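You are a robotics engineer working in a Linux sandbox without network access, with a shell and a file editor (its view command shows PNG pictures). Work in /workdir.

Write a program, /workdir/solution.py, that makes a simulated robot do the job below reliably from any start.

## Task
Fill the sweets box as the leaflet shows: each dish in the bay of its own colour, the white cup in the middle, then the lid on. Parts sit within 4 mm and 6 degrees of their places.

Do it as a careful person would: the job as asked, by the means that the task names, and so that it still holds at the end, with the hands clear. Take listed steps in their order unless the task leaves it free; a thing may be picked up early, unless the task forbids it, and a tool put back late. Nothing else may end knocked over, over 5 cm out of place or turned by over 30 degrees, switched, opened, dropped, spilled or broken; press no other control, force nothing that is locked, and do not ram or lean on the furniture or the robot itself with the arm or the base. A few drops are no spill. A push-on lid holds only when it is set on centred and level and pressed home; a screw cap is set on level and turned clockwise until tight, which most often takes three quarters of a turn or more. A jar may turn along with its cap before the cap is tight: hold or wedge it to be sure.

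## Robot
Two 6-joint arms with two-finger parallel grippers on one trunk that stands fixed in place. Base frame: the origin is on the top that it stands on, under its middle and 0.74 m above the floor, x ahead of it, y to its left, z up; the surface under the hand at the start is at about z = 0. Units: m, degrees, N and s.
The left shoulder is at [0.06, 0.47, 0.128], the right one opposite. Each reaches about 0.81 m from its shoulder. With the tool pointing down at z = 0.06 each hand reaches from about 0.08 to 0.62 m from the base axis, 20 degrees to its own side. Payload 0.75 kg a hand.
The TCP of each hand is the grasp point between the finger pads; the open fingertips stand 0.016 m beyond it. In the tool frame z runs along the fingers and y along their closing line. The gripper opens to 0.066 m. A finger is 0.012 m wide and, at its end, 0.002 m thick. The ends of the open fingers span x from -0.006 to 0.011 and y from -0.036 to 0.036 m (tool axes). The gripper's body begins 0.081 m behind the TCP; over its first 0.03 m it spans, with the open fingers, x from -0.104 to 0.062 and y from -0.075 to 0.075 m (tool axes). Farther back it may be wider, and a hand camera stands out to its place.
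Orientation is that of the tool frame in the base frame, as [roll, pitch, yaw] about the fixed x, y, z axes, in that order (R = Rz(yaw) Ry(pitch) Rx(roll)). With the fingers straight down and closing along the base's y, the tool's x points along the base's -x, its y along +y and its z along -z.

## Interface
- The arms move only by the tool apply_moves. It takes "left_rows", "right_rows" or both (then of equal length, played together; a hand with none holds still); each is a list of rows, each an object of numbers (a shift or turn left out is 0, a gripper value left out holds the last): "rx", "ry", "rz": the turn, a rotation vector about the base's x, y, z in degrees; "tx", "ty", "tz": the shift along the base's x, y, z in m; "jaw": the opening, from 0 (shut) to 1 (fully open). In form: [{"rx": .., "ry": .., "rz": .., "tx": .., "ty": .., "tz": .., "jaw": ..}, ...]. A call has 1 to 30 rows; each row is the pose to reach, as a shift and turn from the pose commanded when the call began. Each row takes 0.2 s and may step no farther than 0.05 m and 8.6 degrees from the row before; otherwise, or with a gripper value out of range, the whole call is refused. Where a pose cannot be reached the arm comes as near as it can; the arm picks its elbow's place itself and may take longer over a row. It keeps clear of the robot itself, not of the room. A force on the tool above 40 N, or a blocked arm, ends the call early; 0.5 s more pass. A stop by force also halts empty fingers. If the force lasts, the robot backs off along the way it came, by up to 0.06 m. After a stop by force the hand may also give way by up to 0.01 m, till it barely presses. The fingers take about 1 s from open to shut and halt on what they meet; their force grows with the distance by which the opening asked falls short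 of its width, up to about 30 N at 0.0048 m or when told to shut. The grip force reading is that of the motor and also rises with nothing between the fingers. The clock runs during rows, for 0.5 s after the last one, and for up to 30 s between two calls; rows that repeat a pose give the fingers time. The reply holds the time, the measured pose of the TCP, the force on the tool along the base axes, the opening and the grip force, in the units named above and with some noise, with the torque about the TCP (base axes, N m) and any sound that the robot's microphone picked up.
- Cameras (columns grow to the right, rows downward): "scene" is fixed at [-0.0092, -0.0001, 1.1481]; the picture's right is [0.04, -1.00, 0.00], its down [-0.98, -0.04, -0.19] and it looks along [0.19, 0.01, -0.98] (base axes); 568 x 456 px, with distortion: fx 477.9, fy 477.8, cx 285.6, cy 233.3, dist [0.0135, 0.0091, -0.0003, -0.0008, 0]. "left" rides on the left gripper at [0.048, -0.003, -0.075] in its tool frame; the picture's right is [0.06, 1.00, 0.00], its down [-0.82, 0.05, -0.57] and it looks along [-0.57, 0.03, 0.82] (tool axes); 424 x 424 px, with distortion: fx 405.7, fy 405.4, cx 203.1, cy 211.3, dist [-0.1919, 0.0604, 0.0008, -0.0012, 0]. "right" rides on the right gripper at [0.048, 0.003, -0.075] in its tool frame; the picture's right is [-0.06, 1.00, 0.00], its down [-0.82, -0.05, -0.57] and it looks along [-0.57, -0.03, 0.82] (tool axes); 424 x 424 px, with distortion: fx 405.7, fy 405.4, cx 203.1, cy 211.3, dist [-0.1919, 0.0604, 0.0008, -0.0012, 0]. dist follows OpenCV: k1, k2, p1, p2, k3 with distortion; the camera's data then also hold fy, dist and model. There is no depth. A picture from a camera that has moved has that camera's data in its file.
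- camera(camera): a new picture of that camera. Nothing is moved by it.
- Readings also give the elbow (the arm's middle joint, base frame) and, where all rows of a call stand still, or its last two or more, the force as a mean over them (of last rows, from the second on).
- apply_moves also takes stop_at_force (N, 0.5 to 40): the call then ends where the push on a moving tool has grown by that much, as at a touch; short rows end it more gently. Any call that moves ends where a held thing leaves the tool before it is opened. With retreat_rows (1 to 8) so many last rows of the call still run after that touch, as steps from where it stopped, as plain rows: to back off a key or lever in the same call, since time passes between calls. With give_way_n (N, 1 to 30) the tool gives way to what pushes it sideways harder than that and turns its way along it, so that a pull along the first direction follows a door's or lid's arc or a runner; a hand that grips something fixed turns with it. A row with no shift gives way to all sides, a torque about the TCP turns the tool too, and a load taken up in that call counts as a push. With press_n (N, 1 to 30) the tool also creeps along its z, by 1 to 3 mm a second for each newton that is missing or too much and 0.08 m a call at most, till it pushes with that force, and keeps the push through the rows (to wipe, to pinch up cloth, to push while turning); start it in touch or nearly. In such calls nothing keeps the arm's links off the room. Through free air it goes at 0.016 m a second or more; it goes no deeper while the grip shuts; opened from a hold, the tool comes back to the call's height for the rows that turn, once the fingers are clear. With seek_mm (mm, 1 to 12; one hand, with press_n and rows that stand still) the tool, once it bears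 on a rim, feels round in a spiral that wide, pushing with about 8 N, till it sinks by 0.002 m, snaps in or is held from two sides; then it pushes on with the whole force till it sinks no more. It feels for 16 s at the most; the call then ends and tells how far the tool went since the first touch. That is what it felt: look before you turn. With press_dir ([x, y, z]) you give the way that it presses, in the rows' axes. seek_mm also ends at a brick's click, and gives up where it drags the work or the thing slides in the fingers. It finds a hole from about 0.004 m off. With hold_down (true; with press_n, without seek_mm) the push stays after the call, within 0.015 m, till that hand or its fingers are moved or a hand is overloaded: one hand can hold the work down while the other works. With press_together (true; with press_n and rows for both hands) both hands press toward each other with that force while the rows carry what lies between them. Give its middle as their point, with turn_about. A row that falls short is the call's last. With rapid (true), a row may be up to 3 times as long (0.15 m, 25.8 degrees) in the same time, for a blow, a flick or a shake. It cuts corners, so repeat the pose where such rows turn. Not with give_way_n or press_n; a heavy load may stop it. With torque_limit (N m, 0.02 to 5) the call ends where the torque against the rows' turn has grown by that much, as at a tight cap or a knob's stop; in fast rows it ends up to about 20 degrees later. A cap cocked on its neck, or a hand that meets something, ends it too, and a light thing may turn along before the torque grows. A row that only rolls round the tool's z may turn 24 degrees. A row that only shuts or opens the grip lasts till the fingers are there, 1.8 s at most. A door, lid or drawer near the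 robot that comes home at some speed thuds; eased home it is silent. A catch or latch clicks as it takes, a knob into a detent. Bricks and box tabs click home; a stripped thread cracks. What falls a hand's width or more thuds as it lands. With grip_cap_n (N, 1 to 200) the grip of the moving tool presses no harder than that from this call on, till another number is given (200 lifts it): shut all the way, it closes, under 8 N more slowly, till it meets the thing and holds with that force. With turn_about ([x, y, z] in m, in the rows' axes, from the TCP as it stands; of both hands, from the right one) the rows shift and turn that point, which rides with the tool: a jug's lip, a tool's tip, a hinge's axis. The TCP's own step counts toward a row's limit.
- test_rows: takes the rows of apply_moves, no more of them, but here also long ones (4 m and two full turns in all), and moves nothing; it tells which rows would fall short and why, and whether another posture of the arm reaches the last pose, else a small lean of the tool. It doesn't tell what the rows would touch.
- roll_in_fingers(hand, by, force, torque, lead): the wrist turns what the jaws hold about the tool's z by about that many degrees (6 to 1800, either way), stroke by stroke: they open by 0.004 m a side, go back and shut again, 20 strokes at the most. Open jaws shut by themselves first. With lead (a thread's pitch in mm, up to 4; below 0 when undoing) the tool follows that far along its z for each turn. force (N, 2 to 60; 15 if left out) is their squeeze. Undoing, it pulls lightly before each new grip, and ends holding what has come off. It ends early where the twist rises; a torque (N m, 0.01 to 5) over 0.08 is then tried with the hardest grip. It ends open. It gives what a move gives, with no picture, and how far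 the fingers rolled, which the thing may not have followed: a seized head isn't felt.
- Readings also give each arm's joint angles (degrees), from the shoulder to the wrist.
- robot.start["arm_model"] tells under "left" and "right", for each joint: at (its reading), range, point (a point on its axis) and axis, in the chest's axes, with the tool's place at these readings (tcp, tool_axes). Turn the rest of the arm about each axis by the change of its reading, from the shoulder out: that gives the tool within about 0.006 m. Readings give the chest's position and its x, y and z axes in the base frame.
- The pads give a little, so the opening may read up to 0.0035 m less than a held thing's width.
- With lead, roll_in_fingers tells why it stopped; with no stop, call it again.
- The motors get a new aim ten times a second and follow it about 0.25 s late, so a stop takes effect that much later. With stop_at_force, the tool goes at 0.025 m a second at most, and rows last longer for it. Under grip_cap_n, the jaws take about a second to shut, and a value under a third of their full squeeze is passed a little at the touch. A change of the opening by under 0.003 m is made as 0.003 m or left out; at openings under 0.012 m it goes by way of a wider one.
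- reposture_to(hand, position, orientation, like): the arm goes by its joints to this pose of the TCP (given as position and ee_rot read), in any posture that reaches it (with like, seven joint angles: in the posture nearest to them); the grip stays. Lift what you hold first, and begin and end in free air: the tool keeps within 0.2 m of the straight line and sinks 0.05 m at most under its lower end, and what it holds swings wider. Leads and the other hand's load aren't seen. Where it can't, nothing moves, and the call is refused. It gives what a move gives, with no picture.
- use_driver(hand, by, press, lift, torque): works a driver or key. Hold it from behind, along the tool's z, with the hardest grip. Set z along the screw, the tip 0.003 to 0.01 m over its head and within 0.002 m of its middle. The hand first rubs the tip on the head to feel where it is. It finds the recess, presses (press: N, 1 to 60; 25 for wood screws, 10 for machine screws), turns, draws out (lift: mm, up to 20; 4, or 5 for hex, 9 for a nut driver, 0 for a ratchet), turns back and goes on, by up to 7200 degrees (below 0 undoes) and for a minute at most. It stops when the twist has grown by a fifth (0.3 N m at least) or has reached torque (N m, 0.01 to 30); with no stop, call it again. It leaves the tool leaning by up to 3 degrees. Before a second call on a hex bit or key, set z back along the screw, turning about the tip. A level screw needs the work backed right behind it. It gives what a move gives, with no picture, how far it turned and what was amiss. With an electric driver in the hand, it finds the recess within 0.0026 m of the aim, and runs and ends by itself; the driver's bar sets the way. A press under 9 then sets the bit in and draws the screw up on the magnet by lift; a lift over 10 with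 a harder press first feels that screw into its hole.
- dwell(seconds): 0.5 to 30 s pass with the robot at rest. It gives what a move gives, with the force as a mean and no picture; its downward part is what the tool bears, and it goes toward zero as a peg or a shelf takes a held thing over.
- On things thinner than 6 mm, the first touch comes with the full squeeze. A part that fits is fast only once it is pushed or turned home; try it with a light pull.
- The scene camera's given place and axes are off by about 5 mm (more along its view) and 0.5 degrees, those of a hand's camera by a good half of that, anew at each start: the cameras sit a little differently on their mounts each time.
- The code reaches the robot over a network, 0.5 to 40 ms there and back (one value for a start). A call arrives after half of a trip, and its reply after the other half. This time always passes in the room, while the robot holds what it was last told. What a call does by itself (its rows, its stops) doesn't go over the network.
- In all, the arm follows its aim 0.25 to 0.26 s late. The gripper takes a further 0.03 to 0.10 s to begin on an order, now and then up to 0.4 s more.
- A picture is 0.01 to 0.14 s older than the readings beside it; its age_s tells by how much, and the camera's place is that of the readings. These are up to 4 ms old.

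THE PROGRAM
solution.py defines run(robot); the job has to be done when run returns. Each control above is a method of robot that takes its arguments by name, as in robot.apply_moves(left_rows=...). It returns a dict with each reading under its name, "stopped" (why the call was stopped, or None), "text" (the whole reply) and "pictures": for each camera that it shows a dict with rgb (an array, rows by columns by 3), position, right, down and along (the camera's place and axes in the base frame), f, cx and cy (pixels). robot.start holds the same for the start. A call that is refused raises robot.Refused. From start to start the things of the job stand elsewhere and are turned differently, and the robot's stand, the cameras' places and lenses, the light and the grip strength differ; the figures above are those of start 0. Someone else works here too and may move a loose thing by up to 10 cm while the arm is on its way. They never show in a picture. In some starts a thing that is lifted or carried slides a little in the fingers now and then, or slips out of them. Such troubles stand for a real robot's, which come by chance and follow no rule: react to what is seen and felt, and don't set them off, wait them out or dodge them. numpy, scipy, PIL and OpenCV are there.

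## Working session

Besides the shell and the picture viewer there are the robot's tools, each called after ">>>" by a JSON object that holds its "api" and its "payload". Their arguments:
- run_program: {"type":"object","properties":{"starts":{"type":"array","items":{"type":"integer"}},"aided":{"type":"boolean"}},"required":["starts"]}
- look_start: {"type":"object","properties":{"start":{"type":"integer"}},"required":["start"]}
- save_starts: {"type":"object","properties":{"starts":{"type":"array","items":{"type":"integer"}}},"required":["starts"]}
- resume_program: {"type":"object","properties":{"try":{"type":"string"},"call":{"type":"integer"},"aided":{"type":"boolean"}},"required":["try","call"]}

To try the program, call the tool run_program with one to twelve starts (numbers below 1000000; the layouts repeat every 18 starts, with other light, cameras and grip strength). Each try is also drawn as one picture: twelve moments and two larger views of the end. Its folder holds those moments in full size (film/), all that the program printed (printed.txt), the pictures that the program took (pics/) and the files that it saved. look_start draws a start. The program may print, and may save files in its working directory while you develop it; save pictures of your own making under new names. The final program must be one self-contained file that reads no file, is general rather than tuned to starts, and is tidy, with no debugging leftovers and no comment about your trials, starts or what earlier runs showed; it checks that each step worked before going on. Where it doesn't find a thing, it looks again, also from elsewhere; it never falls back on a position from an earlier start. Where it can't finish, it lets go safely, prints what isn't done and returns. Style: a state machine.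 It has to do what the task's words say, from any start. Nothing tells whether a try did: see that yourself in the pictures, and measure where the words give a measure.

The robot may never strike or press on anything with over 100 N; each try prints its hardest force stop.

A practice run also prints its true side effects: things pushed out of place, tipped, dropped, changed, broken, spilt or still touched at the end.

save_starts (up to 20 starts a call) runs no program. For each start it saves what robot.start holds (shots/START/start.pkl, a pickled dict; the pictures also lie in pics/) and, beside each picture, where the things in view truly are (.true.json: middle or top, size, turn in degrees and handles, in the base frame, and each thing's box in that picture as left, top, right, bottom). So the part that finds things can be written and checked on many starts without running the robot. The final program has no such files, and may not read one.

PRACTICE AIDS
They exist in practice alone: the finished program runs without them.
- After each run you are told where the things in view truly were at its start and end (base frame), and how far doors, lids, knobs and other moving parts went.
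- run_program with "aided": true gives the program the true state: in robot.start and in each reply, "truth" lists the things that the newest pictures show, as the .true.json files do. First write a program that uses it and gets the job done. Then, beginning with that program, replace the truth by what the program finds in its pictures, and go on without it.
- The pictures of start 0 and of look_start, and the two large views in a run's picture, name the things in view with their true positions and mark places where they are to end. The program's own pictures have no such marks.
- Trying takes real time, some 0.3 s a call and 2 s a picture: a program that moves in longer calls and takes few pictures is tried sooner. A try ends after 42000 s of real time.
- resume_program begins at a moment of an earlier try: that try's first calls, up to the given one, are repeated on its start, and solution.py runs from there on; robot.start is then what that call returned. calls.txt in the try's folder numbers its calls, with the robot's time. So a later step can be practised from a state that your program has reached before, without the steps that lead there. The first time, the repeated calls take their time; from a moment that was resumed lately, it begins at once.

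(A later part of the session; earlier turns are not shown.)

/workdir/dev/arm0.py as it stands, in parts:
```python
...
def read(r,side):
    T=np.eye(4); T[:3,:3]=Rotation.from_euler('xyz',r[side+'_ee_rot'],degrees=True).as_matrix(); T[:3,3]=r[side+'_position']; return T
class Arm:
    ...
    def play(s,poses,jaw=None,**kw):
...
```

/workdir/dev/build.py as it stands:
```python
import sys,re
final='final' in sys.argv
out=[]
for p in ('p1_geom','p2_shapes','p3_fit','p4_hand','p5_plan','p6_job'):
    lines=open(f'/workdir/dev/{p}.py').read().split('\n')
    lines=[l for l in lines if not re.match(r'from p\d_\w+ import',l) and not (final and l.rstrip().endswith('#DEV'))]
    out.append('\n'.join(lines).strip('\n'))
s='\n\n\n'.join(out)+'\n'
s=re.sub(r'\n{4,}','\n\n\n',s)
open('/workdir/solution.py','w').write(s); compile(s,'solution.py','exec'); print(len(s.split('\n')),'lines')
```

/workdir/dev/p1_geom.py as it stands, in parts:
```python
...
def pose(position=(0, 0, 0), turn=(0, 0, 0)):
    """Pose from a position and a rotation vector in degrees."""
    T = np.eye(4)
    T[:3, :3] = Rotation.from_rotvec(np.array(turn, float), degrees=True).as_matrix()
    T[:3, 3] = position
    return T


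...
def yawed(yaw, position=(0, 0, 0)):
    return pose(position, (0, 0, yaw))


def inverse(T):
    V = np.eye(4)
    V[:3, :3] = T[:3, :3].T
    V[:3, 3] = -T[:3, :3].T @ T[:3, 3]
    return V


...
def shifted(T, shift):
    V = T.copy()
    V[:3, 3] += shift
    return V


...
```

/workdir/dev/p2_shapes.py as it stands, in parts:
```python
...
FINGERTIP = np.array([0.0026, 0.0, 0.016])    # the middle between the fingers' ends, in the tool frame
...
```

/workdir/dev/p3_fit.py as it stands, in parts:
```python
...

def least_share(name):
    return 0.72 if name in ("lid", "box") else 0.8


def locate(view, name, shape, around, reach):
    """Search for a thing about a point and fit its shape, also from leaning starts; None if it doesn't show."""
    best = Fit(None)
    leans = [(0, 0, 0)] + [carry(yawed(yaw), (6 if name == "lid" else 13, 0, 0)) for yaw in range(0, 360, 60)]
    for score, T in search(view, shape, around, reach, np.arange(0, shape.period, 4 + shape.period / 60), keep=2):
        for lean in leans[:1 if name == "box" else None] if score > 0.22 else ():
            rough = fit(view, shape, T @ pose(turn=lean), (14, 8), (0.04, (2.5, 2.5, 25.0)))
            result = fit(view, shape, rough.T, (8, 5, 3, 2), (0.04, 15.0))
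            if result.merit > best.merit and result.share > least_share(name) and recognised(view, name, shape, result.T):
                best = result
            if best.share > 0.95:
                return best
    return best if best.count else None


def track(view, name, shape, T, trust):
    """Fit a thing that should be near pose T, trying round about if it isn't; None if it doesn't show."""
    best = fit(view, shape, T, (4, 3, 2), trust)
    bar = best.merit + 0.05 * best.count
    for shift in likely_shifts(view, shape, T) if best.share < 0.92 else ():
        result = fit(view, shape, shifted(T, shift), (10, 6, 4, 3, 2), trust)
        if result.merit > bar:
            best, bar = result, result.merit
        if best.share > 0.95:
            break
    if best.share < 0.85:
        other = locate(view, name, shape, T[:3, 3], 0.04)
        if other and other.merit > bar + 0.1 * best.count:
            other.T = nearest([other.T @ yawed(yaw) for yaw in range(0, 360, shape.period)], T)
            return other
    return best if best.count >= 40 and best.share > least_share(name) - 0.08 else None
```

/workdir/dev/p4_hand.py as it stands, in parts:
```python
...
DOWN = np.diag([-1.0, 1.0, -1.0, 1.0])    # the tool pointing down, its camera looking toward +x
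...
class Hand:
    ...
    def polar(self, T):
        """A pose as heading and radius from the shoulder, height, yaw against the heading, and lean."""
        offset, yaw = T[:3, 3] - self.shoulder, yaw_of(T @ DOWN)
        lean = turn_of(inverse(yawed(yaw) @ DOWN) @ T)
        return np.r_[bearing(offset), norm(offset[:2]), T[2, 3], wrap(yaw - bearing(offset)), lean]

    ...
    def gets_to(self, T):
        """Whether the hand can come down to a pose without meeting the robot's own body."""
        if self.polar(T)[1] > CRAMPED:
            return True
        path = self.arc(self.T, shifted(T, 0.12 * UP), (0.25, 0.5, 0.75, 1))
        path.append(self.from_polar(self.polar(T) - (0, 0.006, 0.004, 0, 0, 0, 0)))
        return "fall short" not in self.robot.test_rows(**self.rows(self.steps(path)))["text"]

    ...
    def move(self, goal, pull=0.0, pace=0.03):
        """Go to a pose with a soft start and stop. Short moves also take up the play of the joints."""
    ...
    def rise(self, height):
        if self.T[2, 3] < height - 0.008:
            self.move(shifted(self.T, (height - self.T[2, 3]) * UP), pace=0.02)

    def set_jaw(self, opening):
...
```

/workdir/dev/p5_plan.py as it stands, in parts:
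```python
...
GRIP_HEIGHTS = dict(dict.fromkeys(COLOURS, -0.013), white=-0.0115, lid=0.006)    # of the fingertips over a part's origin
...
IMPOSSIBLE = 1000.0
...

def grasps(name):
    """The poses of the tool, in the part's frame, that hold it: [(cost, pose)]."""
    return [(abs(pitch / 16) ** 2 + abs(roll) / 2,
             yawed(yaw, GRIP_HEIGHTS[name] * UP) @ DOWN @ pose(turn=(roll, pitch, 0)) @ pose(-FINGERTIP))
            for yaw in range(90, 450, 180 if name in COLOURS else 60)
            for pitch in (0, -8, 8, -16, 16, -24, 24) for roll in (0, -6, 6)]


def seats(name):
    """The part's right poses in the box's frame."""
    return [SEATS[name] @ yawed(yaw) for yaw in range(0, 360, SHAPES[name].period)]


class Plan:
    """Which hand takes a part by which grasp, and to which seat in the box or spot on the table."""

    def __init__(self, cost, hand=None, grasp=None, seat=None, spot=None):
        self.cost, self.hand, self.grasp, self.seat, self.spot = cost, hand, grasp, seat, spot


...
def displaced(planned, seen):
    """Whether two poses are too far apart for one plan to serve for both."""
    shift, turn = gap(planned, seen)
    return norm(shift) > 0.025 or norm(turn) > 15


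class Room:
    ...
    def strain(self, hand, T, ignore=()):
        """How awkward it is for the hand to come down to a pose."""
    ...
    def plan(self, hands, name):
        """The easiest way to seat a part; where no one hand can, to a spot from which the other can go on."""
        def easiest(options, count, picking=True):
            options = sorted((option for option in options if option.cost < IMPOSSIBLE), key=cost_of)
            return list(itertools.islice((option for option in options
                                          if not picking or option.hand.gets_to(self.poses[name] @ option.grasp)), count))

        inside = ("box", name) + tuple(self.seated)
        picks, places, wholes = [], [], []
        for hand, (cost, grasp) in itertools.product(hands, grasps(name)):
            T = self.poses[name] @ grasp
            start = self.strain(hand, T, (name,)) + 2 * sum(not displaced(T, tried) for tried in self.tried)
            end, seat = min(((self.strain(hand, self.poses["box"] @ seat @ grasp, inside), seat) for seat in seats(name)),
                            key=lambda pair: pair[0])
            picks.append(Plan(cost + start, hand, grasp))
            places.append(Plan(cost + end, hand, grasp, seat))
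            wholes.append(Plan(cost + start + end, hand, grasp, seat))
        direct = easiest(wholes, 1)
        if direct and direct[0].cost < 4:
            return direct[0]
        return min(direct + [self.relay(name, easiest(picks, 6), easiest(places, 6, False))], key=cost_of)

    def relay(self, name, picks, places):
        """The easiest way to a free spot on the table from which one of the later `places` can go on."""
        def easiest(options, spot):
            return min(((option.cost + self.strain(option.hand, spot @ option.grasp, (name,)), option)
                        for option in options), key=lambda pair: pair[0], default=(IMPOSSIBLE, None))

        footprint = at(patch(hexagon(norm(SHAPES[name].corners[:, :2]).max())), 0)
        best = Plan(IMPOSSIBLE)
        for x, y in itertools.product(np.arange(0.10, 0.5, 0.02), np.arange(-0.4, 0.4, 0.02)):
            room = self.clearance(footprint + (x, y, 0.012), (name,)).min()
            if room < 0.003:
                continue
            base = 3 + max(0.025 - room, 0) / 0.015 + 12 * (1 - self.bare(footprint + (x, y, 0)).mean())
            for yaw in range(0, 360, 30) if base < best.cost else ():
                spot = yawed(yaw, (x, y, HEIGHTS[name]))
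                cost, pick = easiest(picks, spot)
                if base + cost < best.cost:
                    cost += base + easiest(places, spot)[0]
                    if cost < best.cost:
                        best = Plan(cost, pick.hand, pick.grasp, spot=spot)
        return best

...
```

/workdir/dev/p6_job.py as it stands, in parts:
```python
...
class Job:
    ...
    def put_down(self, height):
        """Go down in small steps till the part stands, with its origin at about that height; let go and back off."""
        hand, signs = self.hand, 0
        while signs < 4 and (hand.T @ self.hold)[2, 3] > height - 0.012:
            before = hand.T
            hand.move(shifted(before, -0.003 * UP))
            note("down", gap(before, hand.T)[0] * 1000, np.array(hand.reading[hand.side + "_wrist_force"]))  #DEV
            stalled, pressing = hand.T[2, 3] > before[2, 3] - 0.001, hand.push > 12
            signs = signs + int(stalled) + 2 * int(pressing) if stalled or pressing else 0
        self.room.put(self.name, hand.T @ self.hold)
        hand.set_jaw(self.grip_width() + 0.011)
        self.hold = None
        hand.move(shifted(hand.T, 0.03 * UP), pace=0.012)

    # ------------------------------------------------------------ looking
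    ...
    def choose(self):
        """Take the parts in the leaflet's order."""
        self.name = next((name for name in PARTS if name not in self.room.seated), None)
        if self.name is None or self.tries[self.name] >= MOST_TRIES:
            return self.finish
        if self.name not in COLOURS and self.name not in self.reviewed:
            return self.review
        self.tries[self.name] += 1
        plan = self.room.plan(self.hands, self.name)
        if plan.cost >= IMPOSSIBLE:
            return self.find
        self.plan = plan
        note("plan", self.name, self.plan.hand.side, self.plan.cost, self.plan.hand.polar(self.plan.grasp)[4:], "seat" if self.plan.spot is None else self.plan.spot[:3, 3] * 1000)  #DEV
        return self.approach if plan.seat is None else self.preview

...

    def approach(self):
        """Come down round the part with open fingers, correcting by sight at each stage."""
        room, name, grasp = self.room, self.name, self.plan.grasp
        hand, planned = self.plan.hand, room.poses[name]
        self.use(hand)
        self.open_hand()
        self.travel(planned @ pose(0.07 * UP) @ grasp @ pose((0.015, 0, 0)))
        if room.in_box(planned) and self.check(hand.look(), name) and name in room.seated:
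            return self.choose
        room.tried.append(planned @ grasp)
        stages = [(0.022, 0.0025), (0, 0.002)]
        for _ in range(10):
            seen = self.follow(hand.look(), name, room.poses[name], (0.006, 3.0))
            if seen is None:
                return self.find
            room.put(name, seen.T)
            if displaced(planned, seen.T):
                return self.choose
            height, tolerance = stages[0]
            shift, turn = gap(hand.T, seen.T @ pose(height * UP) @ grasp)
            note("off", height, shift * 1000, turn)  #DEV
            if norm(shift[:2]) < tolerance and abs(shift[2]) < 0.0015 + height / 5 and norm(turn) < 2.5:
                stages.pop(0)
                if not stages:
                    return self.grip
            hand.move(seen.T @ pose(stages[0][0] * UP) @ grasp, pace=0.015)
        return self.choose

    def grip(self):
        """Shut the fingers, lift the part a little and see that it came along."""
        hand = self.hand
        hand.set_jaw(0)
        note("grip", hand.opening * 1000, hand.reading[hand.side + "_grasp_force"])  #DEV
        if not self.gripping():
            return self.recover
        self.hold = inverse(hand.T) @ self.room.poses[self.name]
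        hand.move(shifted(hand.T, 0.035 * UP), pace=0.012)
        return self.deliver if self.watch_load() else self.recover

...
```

View /tmp/b.png

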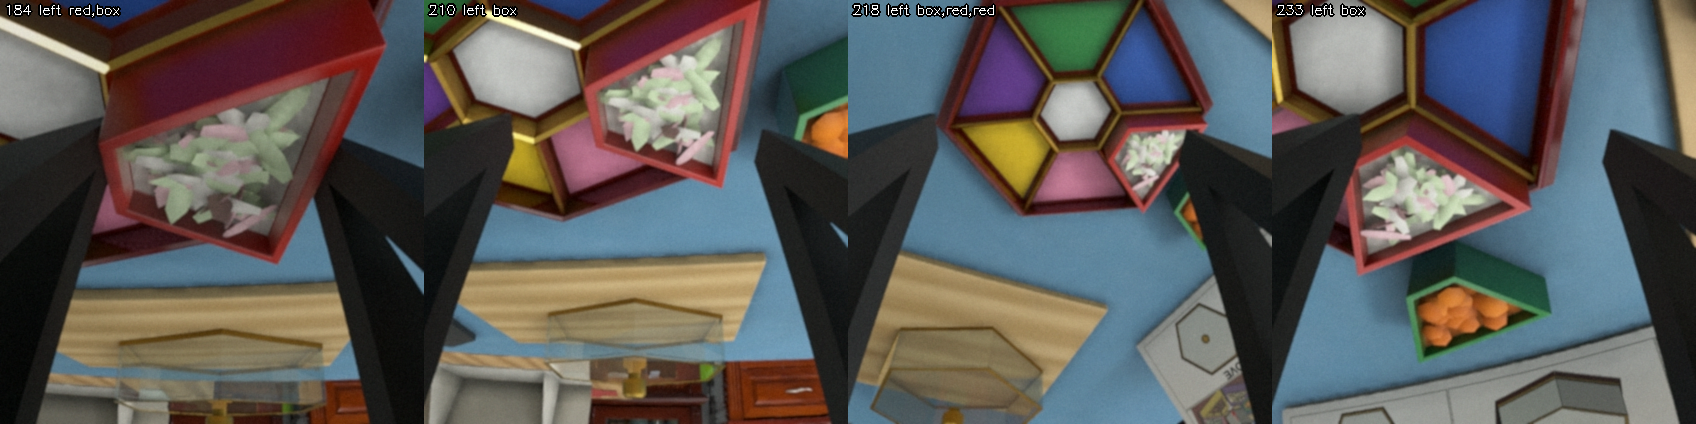

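View /tmp/a.png

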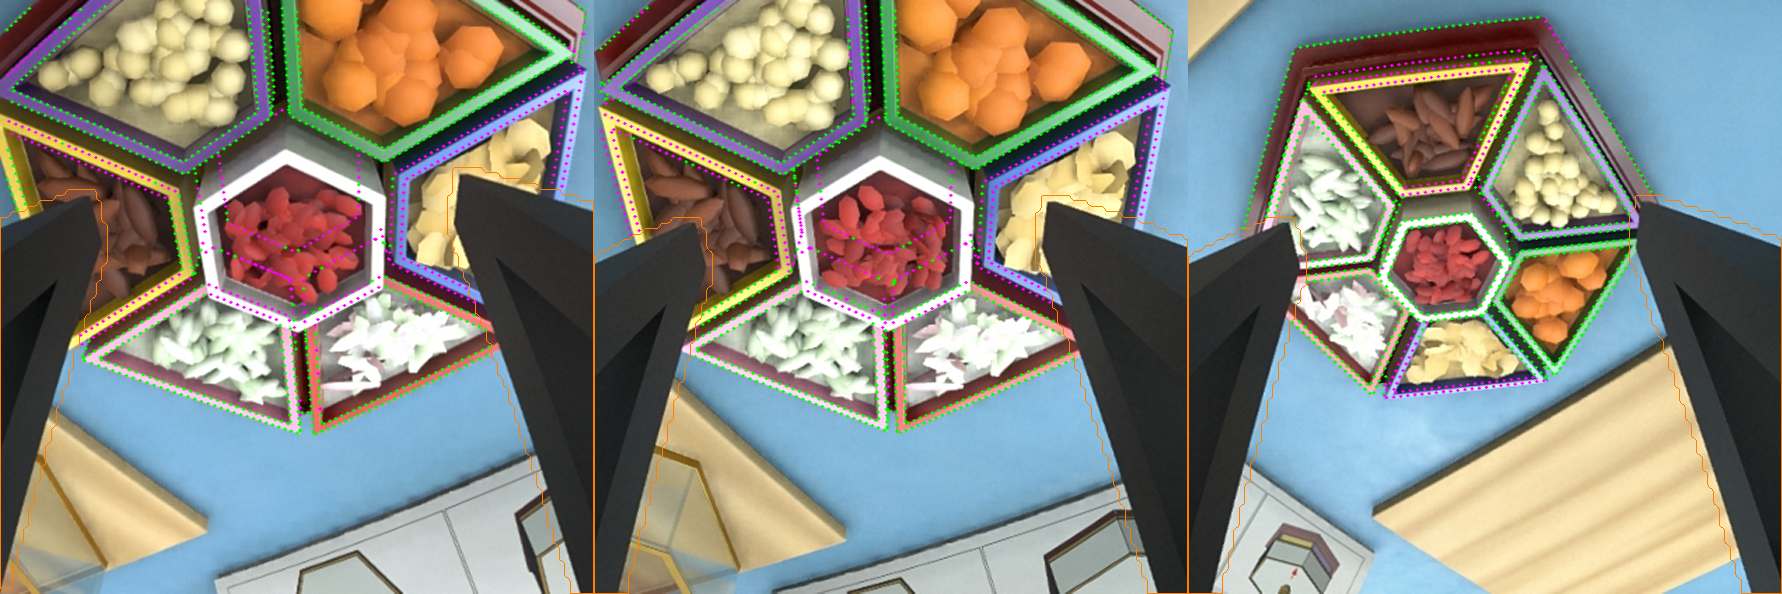

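```bash
cd /workdir/dev; python - <<'E'
s=open('p4_hand.py').read()
s=s.replace('''        if self.T[2, 3] < height - 0.008:
            self.move(shifted(self.T, (height - self.T[2, 3]) * UP), pace=0.02)
''','''        """Go straight up to a height; after a push, the first move only takes the push off."""
        for _ in range(3):
            if self.T[2, 3] < height - 0.008:
                self.move(shifted(self.T, (height - self.T[2, 3]) * UP), pace=0.015)
''').replace("(0, 0.006, 0.004, 0, 0, 0, 0)","(0, 0.006, 0.002, 0, 0, 0, 0)")
open('p4_hand.py','w').write(s)

s=open('p3_fit.py').read()
s=s.replace('''def least_share(name):
    return 0.72 if name in ("lid", "box") else 0.8
''','''def least_share(name, result):
    """The share of a thing's edges that has to fit; less for a full box, whose dishes have some play."""
    return {"lid": 0.72, "box": 0.72 - min(result.count, 600) / 5000}.get(name, 0.8)
''').replace("least_share(name) and","least_share(name, result) and").replace("least_share(name) - 0.08","least_share(name, best) - 0.08")
open('p3_fit.py','w').write(s)

s=open('p5_plan.py').read()
i=s.index('def grasps(name)'); j=s.index('def seats(name)')
s=s[:i]+'''def grasps(name):
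    """The poses of the tool, in the part's frame, that hold it: [(cost, pose)]."""
    return [((pitch / 16) ** 2, yawed(yaw, GRIP_HEIGHTS[name] * UP) @ DOWN @ pose(turn=(0, pitch, 0)) @ pose(-FINGERTIP))
            for yaw in range(90, 450, 180 if name in COLOURS else 60) for pitch in (0, -8, 8, -16, 16, -24, 24)]


def entries(name, grasp):
    """The ways to come down for a grasp: [(cost, pose)]. The pads square up a dish that is taken aslant."""
    tips = GRIP_HEIGHTS[name] * UP
    return [(abs(slant) / 3, pose(tips - abs(slant) / 10000 * UP, (0, slant, 0)) @ pose(-tips) @ grasp)
            for slant in ((0, -7, 7, -14, 14, -20, 20) if name in COLOURS else (0,))]


'''+s[j:]
s=s.replace('''    """Which hand takes a part by which grasp, and to which seat in the box or spot on the table."""

    def __init__(self, cost, hand=None, grasp=None, seat=None, spot=None):
        self.cost, self.hand, self.grasp, self.seat, self.spot = cost, hand, grasp, seat, spot
''','''    """Which hand takes a part by which grasp and entry, and to which seat in the box or spot on the table."""

    def __init__(self, cost, hand=None, grasp=None, entry=None, seat=None, spot=None):
        self.cost, self.hand, self.grasp, self.entry, self.seat, self.spot = cost, hand, grasp, entry, seat, spot
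''')
i=s.index('        def easiest(options, count'); j=s.index('        direct = easiest(wholes')
s=s[:i]+'''        def easiest(options, count):
            options = sorted((option for option in options if option.cost < IMPOSSIBLE), key=cost_of)
            possible = (option for option in options
                        if option.entry is None or option.hand.gets_to(self.poses[name] @ option.entry))
            return list(itertools.islice(possible, count))

        inside = ("box", name) + tuple(self.seated)
        picks, places, wholes = [], [], []
        for hand, (cost, grasp) in itertools.product(hands, grasps(name)):
            end, seat = min(((self.strain(hand, self.poses["box"] @ seat @ grasp, inside), seat) for seat in seats(name)),
                            key=lambda pair: pair[0])
            places.append(Plan(cost + end, hand, grasp, seat=seat))
            for slant, entry in entries(name, grasp):
                T = self.poses[name] @ entry
                repeats = sum(not displaced(T, tried) for tried in self.tried)
                picks.append(Plan(cost + slant + 2 * repeats + self.strain(hand, T, (name,)), hand, grasp, entry))
                if not slant:
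                    wholes.append(Plan(picks[-1].cost + end, hand, grasp, entry, seat))
'''+s[j:]
s=s.replace("easiest(places, 6, False)","easiest(places, 6)").replace("best = Plan(cost, pick.hand, pick.grasp, spot=spot)","best = Plan(cost, pick.hand, pick.grasp, pick.entry, spot=spot)")
open('p5_plan.py','w').write(s)

s=open('p6_job.py').read()
s=s.replace("        hand.move(shifted(hand.T, 0.03 * UP), pace=0.012)\n","        hand.rise(hand.T[2, 3] + 0.032)\n")
i=s.index('    def approach(self)'); j=s.index('    def grip(self)')
s=s[:i]+s[i:j].replace("self.plan.grasp","self.plan.entry").replace("grasp","entry")+s[j:]
s=s.replace("self.hold = inverse(hand.T) @ self.room.poses[self.name]\n","self.hold = inverse(hand.T) @ self.room.poses[self.name] @ self.plan.entry @ inverse(self.plan.grasp)\n")
s=s.replace("self.plan.hand.polar(self.plan.grasp)[4:]","self.plan.hand.polar(self.plan.entry)[4:]")
open('p6_job.py','w').write(s)
E
python build.py; sed -i 's/p.grasp/p.entry/g' t13.py; python t13.py
```

```text
1487 lines
0 red:L1.0p-16 blu:L0.0 gre:L0.0 pur:L3.0>(0.12,-0.08) pur:R0.0 yel:L1.1p-16 pin:L3.0>(0.12,-0.08) pin:R0.0 whi:R0.0 lid:R0.0 1
1 red:L1.4p-16 blu:L0.2 gre:L0.1 pur:L0.2p-8 yel:L2.7p24 pin:L3.0>(0.12,-0.08) pin:R0.0 whi:R0.4p-8 lid:R0.0 1
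2 red:R2.0p-16 blu:L0.7p-8 gre:L0.0 pur:L0.5p-8 yel:L2.3p-24 pin:R0.9p-8 white? lid:R0.0 0
3 red:L2.8p24 blu:L0.2p-8 gre:L0.0 pur:L0.8p-8 yel:L2.8p24 pin:R0.0 whi:R0.0 lid:R0.0 0
4 red:R0.0 blu:L0.5p-8 gre:L0.2p-8 pur:L3.2>(0.12,-0.08) pur:R0.0 yel:L2.7p24 pin:L3.0>(0.10,-0.08) pin:R0.0 whi:R0.0 lid:R0.0 2
5 red:L0.2p-8 blu:L0.0 gre:R1.4p8 pur:L0.6 yel:L1.7p16 pin:L3.0>(0.12,0.06) pin:R0.0 whi:R0.5 lid:R0.0 1
6 red:L2.5p16 blu:L0.9p8 gre:L0.1 pur:L0.2p-8 yel:L3.1p24 pin:R3.0p24 whi:R0.0 lid:R0.0 0
7 red:L2.2p-24 blu:L0.5p-8 gre:R1.7p8 pur:L0.9p8 yel:L2.1p-16 pin:L3.0>(0.10,-0.08) pin:R0.0 whi:R0.0 lid:R0.0 1
8 red:L2.8p24 blu:R0.0 gre:L0.0 pur:L0.2p-8 yel:L3.0p-24 pin:R3.1>(0.10,-0.10) pin:R0.1 whi:R0.0 lid:R0.0 1
9 red:L0.2p-8 blu:L0.4 gre:R0.6p-8 pur:L0.2 yel:L0.9p-8 pin:L5.2>(0.12,0.08) pin:R0.0 whi:R0.0 lid:R0.0 1
10 red:L3.1p24 blu:L1.1p-8 gre:L0.0 pur:L0.2p-8 yel:L2.9p-24 pin:R0.6 whi:R0.0 lid:R0.0 0
11 red:L3.6p-24 blu:L0.8p-8 gre:L0.0 pur:L0.5p-8 yel:L2.5p-24 pin:R1.7p16 whi:R0.0 lid:R0.0 0
12 red:L2.9p24 blu:L0.5p-8 gre:L0.3 pur:L1.0p-16 yel:L3.0>(0.12,-0.08) yel:R0.0 pin:L3.0>(0.10,-0.08) pin:R0.0 whi:R0.0 lid:R0.0 1
13 red:L0.0 blu:L1.4 gre:L0.0 pur:L0.0 yel:L0.0 pin:L1.1 whi:R0.2p-8 lid:R0.2p-8 0
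14 red:L0.3 blu:L0.0 gre:L0.0 pur:L1.0p8 yel:L0.0 pin:L2.0 whi:R1.0p-16 lid:R0.2p-8 0
15 red:L0.7 blu:L0.6 gre:L0.0 pur:L3.1>(0.10,0.10) pur:L0.1 yel:L0.3p-8 pin:L2.1p-8 whi:R0.0 lid:R0.0 1
16 red:L2.9p-24 blu:L0.2p-8 gre:L0.0 pur:R0.7 yel:L3.1p-24 pin:L3.0>(0.10,-0.08) pin:R0.0 whi:R0.0 lid:R0.0 1
17 red:L2.1p-16 blu:L0.2p-8 gre:L0.0 pur:L0.2p-8 yel:L2.8p24 pin:R2.5p-24 whi:R0.0 lid:R0.0 0
```

>>> {"api": "run_program", "payload": {"starts": [9,11,12,13,14,15,16,17]}}

```text
start 9: the program ran to its end; ended at 544 s after 465 calls; force stops 0; side effects: none; picture: runs/015_start9/film.png
truly, at the start (base frame, m): lacquer sweets box middle [0.274, -0.036, 0.01], turned -87.0 degrees; candied coconut dish middle [0.272, 0.152, 0.025], turned -28.0 degrees; candied ginger dish middle [0.48, 0.352, 0.024], turned -139.0 degrees; candied kumquat dish middle [0.434, -0.013, 0.015], turned 75.0 degrees; candied lotus seed dish middle [0.35, 0.408, 0.015], turned 57.0 degrees; candied tamarind dish middle [0.121, 0.208, 0.015], turned 109.0 degrees; candied winter melon dish middle [0.185, 0.365, 0.025], turned -136.0 degrees; melon seed cup middle [0.181, -0.304, 0.032], turned -78.0 degrees; sweets box lid middle [0.37, -0.422, 0.05], turned 163.0 degrees; sweets box leaflet middle [0.6, -0.012, 0.133], turned -87.0 degrees; sweet dish board middle [0.325, 0.25, 0.005], turned -90.0 degrees; sweets lid board middle [0.315, -0.323, 0.005], turned -89.0 degrees
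truly, at the end (base frame, m): lacquer sweets box middle [0.277, -0.045, 0.01], turned -87.0 degrees; candied coconut dish middle [0.334, -0.043, 0.021], turned -87.0 degrees; candied ginger dish middle [0.302, 0.004, 0.021], turned -27.0 degrees; candied kumquat dish middle [0.245, 0.002, 0.021], turned 33.0 degrees; candied lotus seed dish middle [0.222, -0.048, 0.021], turned 93.0 degrees; candied tamarind dish middle [0.253, -0.096, 0.021], turned 153.0 degrees; candied winter melon dish middle [0.308, -0.092, 0.021], turned -147.0 degrees; melon seed cup middle [0.278, -0.044, 0.028], turned -88.0 degrees; sweets box lid middle [0.278, -0.044, 0.046], turned -147.0 degrees; sweets lid board middle [0.315, -0.323, 0.005], turned -89.0 degrees; sweet dish board middle [0.325, 0.25, 0.005], turned -90.0 degrees; cake box leaflet middle [0.03, -0.851, 0.133], turned 0.0 degrees
The box is filled and its lid is on.
tries [1, 1, 1, 1, 1, 2, 1, 1] t 544.4

start 11: the program ran to its end; ended at 633 s after 449 calls; force stops 1, the hardest at 40 N; side effects: none; picture: runs/015_start11/film.png
truly, at the start (base frame, m): lacquer sweets box middle [0.357, -0.066, 0.01], turned -95.0 degrees; candied coconut dish middle [0.33, 0.166, 0.025], turned -99.0 degrees; candied ginger dish middle [0.214, 0.306, 0.025], turned -122.0 degrees; candied kumquat dish middle [0.436, 0.169, 0.025], turned -148.0 degrees; candied lotus seed dish middle [0.323, 0.358, 0.025], turned -94.0 degrees; candied tamarind dish middle [0.513, 0.271, 0.025], turned 92.0 degrees; candied winter melon dish middle [0.198, -0.01, 0.015], turned 89.0 degrees; melon seed cup middle [0.185, -0.231, 0.022], turned 31.0 degrees; sweets box lid middle [0.423, -0.333, 0.05], turned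 -91.0 degrees; sweet dish board middle [0.35, 0.225, 0.005], turned -99.0 degrees; sweets lid board middle [0.373, -0.332, 0.005], turned -91.0 degrees; sweets box leaflet middle [0.658, -0.089, 0.133], turned -91.0 degrees
truly, at the end (base frame, m): lacquer sweets box middle [0.361, -0.068, 0.01], turned -94.0 degrees; candied coconut dish middle [0.417, -0.071, 0.021], turned -94.0 degrees; candied ginger dish middle [0.392, -0.022, 0.021], turned -34.0 degrees; candied kumquat dish middle [0.336, -0.018, 0.021], turned 26.0 degrees; candied lotus seed dish middle [0.305, -0.065, 0.021], turned 86.0 degrees; candied tamarind dish middle [0.33, -0.115, 0.021], turned 146.0 degrees; candied winter melon dish middle [0.386, -0.117, 0.021], turned -154.0 degrees; melon seed cup middle [0.361, -0.068, 0.028], turned 25.0 degrees; sweets box lid middle [0.362, -0.066, 0.046], turned -94.0 degrees; sweets lid board middle [0.373, -0.332, 0.005], turned -91.0 degrees; sweet dish board middle [0.35, 0.225, 0.005], turned -99.0 degrees
Interrupted in step 'set_down': stopped in row 1 (right hand): the force on the tool passed its limit at 40 N (the readings are from after the stop); the commanded pose is now the measured one
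Interrupted in step 'deliver': stopped in row 4 (right hand): the held thing left the tool; the commanded pose is now the measured one
The box is filled and its lid is on.
tries [2, 1, 1, 1, 1, 2, 1, 2] t 632.5

start 12: the program ran to its end; ended at 669 s after 465 calls; force stops 0; side effects: none; picture: runs/015_start12/film.png
truly, at the start (base frame, m): lacquer sweets box middle [0.325, -0.089, 0.01], turned -87.0 degrees; candied coconut dish middle [0.526, 0.243, 0.021], turned 74.0 degrees; candied ginger dish middle [0.189, 0.286, 0.022], turned -110.0 degrees; candied kumquat dish middle [0.394, 0.114, 0.025], turned -124.0 degrees; candied lotus seed dish middle [0.336, 0.291, 0.025], turned 122.0 degrees; candied tamarind dish middle [0.433, 0.259, 0.025], turned 93.0 degrees; candied winter melon dish middle [0.24, 0.096, 0.025], turned -16.0 degrees; melon seed cup middle [0.252, -0.395, 0.032], turned -4.0 degrees; sweets box lid middle [0.401, -0.383, 0.05], turned 87.0 degrees; sweet dish board middle [0.357, 0.193, 0.005], turned -87.0 degrees; sweets lid board middle [0.344, -0.373, 0.005], turned -90.0 degrees; sweets box leaflet middle [0.66, -0.078, 0.133], turned -88.0 degrees
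truly, at the end (base frame, m): lacquer sweets box middle [0.322, -0.089, 0.01], turned -88.0 degrees; candied coconut dish middle [0.379, -0.088, 0.021], turned -88.0 degrees; candied ginger dish middle [0.349, -0.039, 0.021], turned -28.0 degrees; candied kumquat dish middle [0.293, -0.042, 0.021], turned 32.0 degrees; candied lotus seed dish middle [0.267, -0.092, 0.021], turned 92.0 degrees; candied tamarind dish middle [0.296, -0.139, 0.021], turned 153.0 degrees; candied winter melon dish middle [0.352, -0.136, 0.021], turned -147.0 degrees; melon seed cup middle [0.322, -0.089, 0.028], turned -28.0 degrees; sweets box lid middle [0.324, -0.089, 0.046], turned 92.0 degrees; sweets lid board middle [0.344, -0.373, 0.005], turned -90.0 degrees; sweet dish board middle [0.357, 0.193, 0.005], turned -87.0 degrees
The box is filled and its lid is on.
tries [2, 1, 2, 1, 2, 2, 1, 1] t 669.4

start 13: the program ran to its end; ended at 513 s after 380 calls; force stops 0; side effects: none; picture: runs/015_start13/film.png
truly, at the start (base frame, m): lacquer sweets box middle [0.331, 0.029, 0.01], turned -95.0 degrees; candied coconut dish middle [0.53, 0.342, 0.024], turned -24.0 degrees; candied ginger dish middle [0.212, 0.335, 0.023], turned -173.0 degrees; candied kumquat dish middle [0.427, 0.384, 0.025], turned 81.0 degrees; candied lotus seed dish middle [0.167, 0.215, 0.015], turned 137.0 degrees; candied tamarind dish middle [0.332, 0.423, 0.025], turned 110.0 degrees; candied winter melon dish middle [0.432, 0.219, 0.025], turned -138.0 degrees; melon seed cup middle [0.167, -0.153, 0.022], turned 148.0 degrees; sweets box lid middle [0.396, -0.364, 0.049], turned -101.0 degrees; sweet dish board middle [0.375, 0.3, 0.005], turned -90.0 degrees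; sweets lid board middle [0.337, -0.27, 0.005], turned -99.0 degrees; sweets box leaflet middle [0.65, 0.02, 0.133], turned -91.0 degrees
truly, at the end (base frame, m): lacquer sweets box middle [0.331, 0.028, 0.01], turned -95.0 degrees; candied coconut dish middle [0.388, 0.022, 0.021], turned -95.0 degrees; candied ginger dish middle [0.363, 0.074, 0.021], turned -35.0 degrees; candied kumquat dish middle [0.308, 0.078, 0.021], turned 25.0 degrees; candied lotus seed dish middle [0.276, 0.032, 0.021], turned 85.0 degrees; candied tamarind dish middle [0.3, -0.019, 0.021], turned 145.0 degrees; candied winter melon dish middle [0.356, -0.023, 0.021], turned -155.0 degrees; melon seed cup middle [0.332, 0.028, 0.028], turned 146.0 degrees; sweets box lid middle [0.333, 0.029, 0.046], turned -35.0 degrees; sweet dish board middle [0.375, 0.3, 0.005], turned -90.0 degrees; sweets lid board middle [0.337, -0.27, 0.005], turned -99.0 degrees; cake box leaflet middle [0.08, -0.801, 0.133], turned 0.0 degrees
The box is filled and its lid is on.
tries [1, 1, 2, 1, 1, 1, 1, 1] t 512.6

start 14: the program ran to its end; ended at 541 s after 392 calls; force stops 1, the hardest at 40 N; side effects: none; picture: runs/015_start14/film.png
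truly, at the start (base frame, m): lacquer sweets box middle [0.326, 0.018, 0.01], turned -89.0 degrees; candied coconut dish middle [0.17, 0.227, 0.015], turned 55.0 degrees; candied ginger dish middle [0.364, 0.226, 0.025], turned -129.0 degrees; candied kumquat dish middle [0.455, 0.238, 0.025], turned 90.0 degrees; candied lotus seed dish middle [0.538, 0.392, 0.023], turned 3.0 degrees; candied tamarind dish middle [0.432, 0.41, 0.025], turned 92.0 degrees; candied winter melon dish middle [0.19, 0.359, 0.019], turned -65.0 degrees; melon seed cup middle [0.484, -0.038, 0.022], turned 31.0 degrees; sweets box lid middle [0.218, -0.274, 0.049], turned 143.0 degrees; sweet dish board middle [0.375, 0.3, 0.005], turned -90.0 degrees; sweets lid board middle [0.374, -0.264, 0.005], turned -89.0 degrees; sweets box leaflet middle [0.664, 0.029, 0.133], turned -90.0 degrees
truly, at the end (base frame, m): lacquer sweets box middle [0.319, 0.025, 0.01], turned -89.0 degrees; candied coconut dish middle [0.376, 0.024, 0.021], turned -89.0 degrees; candied ginger dish middle [0.346, 0.073, 0.021], turned -29.0 degrees; candied kumquat dish middle [0.291, 0.073, 0.021], turned 31.0 degrees; candied lotus seed dish middle [0.264, 0.024, 0.021], turned 91.0 degrees; candied tamarind dish middle [0.292, -0.025, 0.021], turned 150.0 degrees; candied winter melon dish middle [0.347, -0.022, 0.021], turned -149.0 degrees; melon seed cup middle [0.32, 0.025, 0.028], turned 30.0 degrees; sweets box lid middle [0.321, 0.025, 0.046], turned 151.0 degrees; sweet dish board middle [0.375, 0.3, 0.005], turned -90.0 degrees; sweets lid board middle [0.374, -0.264, 0.005], turned -89.0 degrees; cake box leaflet middle [0.08, -0.801, 0.133], turned 0.0 degrees
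Interrupted in step 'set_down': stopped in row 1 (left hand): the force on the tool passed its limit at 40 N (the readings are from after the stop); the commanded pose is now the measured one
The box is filled and its lid is on.
tries [1, 1, 1, 1, 1, 1, 1, 1] t 540.6

start 15: the program ran to its end; ended at 547 s after 396 calls; force stops 0; side effects: none; picture: runs/015_start15/film.png
truly, at the start (base frame, m): lacquer sweets box middle [0.252, -0.023, 0.01], turned -93.0 degrees; candied coconut dish middle [0.269, 0.409, 0.022], turned 96.0 degrees; candied ginger dish middle [0.299, 0.308, 0.025], turned 180.0 degrees; candied kumquat dish middle [0.314, 0.182, 0.025], turned -137.0 degrees; candied lotus seed dish middle [0.124, 0.177, 0.015], turned -86.0 degrees; candied tamarind dish middle [0.411, 0.339, 0.025], turned 72.0 degrees; candied winter melon dish middle [0.207, 0.189, 0.025], turned -84.0 degrees; melon seed cup middle [0.18, -0.306, 0.032], turned -135.0 degrees; sweets box lid middle [0.375, -0.29, 0.05], turned -90.0 degrees; sweet dish board middle [0.3, 0.261, 0.005], turned -84.0 degrees; sweets box leaflet middle [0.608, -0.019, 0.133], turned -89.0 degrees; sweets lid board middle [0.325, -0.29, 0.005], turned -90.0 degrees
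truly, at the end (base frame, m): lacquer sweets box middle [0.252, -0.023, 0.01], turned -93.0 degrees; candied coconut dish middle [0.309, -0.026, 0.021], turned -93.0 degrees; candied ginger dish middle [0.283, 0.025, 0.021], turned -33.0 degrees; candied kumquat dish middle [0.227, 0.028, 0.021], turned 27.0 degrees; candied lotus seed dish middle [0.197, -0.02, 0.021], turned 87.0 degrees; candied tamarind dish middle [0.222, -0.071, 0.021], turned 147.0 degrees; candied winter melon dish middle [0.277, -0.074, 0.021], turned -153.0 degrees; melon seed cup middle [0.252, -0.022, 0.028], turned -153.0 degrees; sweets box lid middle [0.253, -0.021, 0.046], turned -93.0 degrees; sweets lid board middle [0.325, -0.29, 0.005], turned -90.0 degrees; sweet dish board middle [0.3, 0.261, 0.005], turned -84.0 degrees
The box is filled and its lid is on.
tries [1, 1, 1, 2, 1, 2, 1, 1] t 546.8

start 16: the program ran to its end; ended at 750 s after 503 calls; force stops 0; side effects: none; picture: runs/015_start16/film.png
truly, at the start (base frame, m): lacquer sweets box middle [0.351, -0.068, 0.01], turned -91.0 degrees; candied coconut dish middle [0.182, 0.249, 0.015], turned -69.0 degrees; candied ginger dish middle [0.253, 0.358, 0.02], turned 24.0 degrees; candied kumquat dish middle [0.455, 0.272, 0.025], turned -49.0 degrees; candied lotus seed dish middle [0.171, 0.034, 0.015], turned -81.0 degrees; candied tamarind dish middle [0.382, 0.364, 0.015], turned -177.0 degrees; candied winter melon dish middle [0.352, 0.121, 0.025], turned -23.0 degrees; melon seed cup middle [0.22, -0.262, 0.032], turned -91.0 degrees; sweets box lid middle [0.39, -0.408, 0.05], turned -8.0 degrees; sweet dish board middle [0.375, 0.2, 0.005], turned -90.0 degrees; sweets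 lid board middle [0.361, -0.329, 0.005], turned -91.0 degrees; sweets box leaflet middle [0.648, -0.053, 0.133], turned -92.0 degrees
truly, at the end (base frame, m): lacquer sweets box middle [0.413, -0.067, 0.01], turned -91.0 degrees; candied coconut dish middle [0.47, -0.066, 0.021], turned -90.0 degrees; candied ginger dish middle [0.442, -0.018, 0.021], turned -31.0 degrees; candied kumquat dish middle [0.386, -0.017, 0.021], turned 29.0 degrees; candied lotus seed dish middle [0.357, -0.066, 0.021], turned 90.0 degrees; candied tamarind dish middle [0.384, -0.116, 0.021], turned 149.0 degrees; candied winter melon dish middle [0.439, -0.115, 0.021], turned -151.0 degrees; melon seed cup middle [0.413, -0.067, 0.028], turned -90.0 degrees; sweets box lid middle [0.414, -0.066, 0.046], turned 29.0 degrees; sweets lid board middle [0.361, -0.329, 0.005], turned -91.0 degrees; sweet dish board middle [0.375, 0.2, 0.005], turned -90.0 degrees
The box is filled and its lid is on.
tries [3, 1, 2, 1, 2, 2, 1, 1] t 750.3

start 17: the program ran to its end; ended at 495 s after 348 calls; force stops 0; side effects: none; picture: runs/015_start17/film.png
truly, at the start (base frame, m): lacquer sweets box middle [0.337, -0.056, 0.01], turned -90.0 degrees; candied coconut dish middle [0.469, 0.215, 0.025], turned -77.0 degrees; candied ginger dish middle [0.227, 0.344, 0.023], turned -46.0 degrees; candied kumquat dish middle [0.479, 0.106, 0.025], turned 96.0 degrees; candied lotus seed dish middle [0.35, 0.305, 0.025], turned 106.0 degrees; candied tamarind dish middle [0.521, 0.333, 0.025], turned 21.0 degrees; candied winter melon dish middle [0.169, 0.144, 0.015], turned -146.0 degrees; melon seed cup middle [0.493, -0.13, 0.022], turned -118.0 degrees; sweets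 box lid middle [0.412, -0.392, 0.05], turned -100.0 degrees; sweet dish board middle [0.375, 0.2, 0.005], turned -90.0 degrees; sweets box leaflet middle [0.651, -0.039, 0.133], turned -90.0 degrees; sweets lid board middle [0.355, -0.373, 0.005], turned -100.0 degrees
truly, at the end (base frame, m): lacquer sweets box middle [0.343, -0.051, 0.01], turned -89.0 degrees; candied coconut dish middle [0.399, -0.051, 0.021], turned -89.0 degrees; candied ginger dish middle [0.371, -0.003, 0.021], turned -29.0 degrees; candied kumquat dish middle [0.314, -0.003, 0.021], turned 31.0 degrees; candied lotus seed dish middle [0.288, -0.052, 0.021], turned 91.0 degrees; candied tamarind dish middle [0.317, -0.101, 0.021], turned 150.0 degrees; candied winter melon dish middle [0.371, -0.1, 0.021], turned -150.0 degrees; melon seed cup middle [0.344, -0.051, 0.028], turned -150.0 degrees; sweets box lid middle [0.345, -0.051, 0.046], turned -89.0 degrees; sweets lid board middle [0.355, -0.373, 0.005], turned -100.0 degrees; sweet dish board middle [0.375, 0.2, 0.005], turned -90.0 degrees
The box is filled and its lid is on.
tries [1, 1, 1, 1, 1, 1, 1, 1] t 494.8
```

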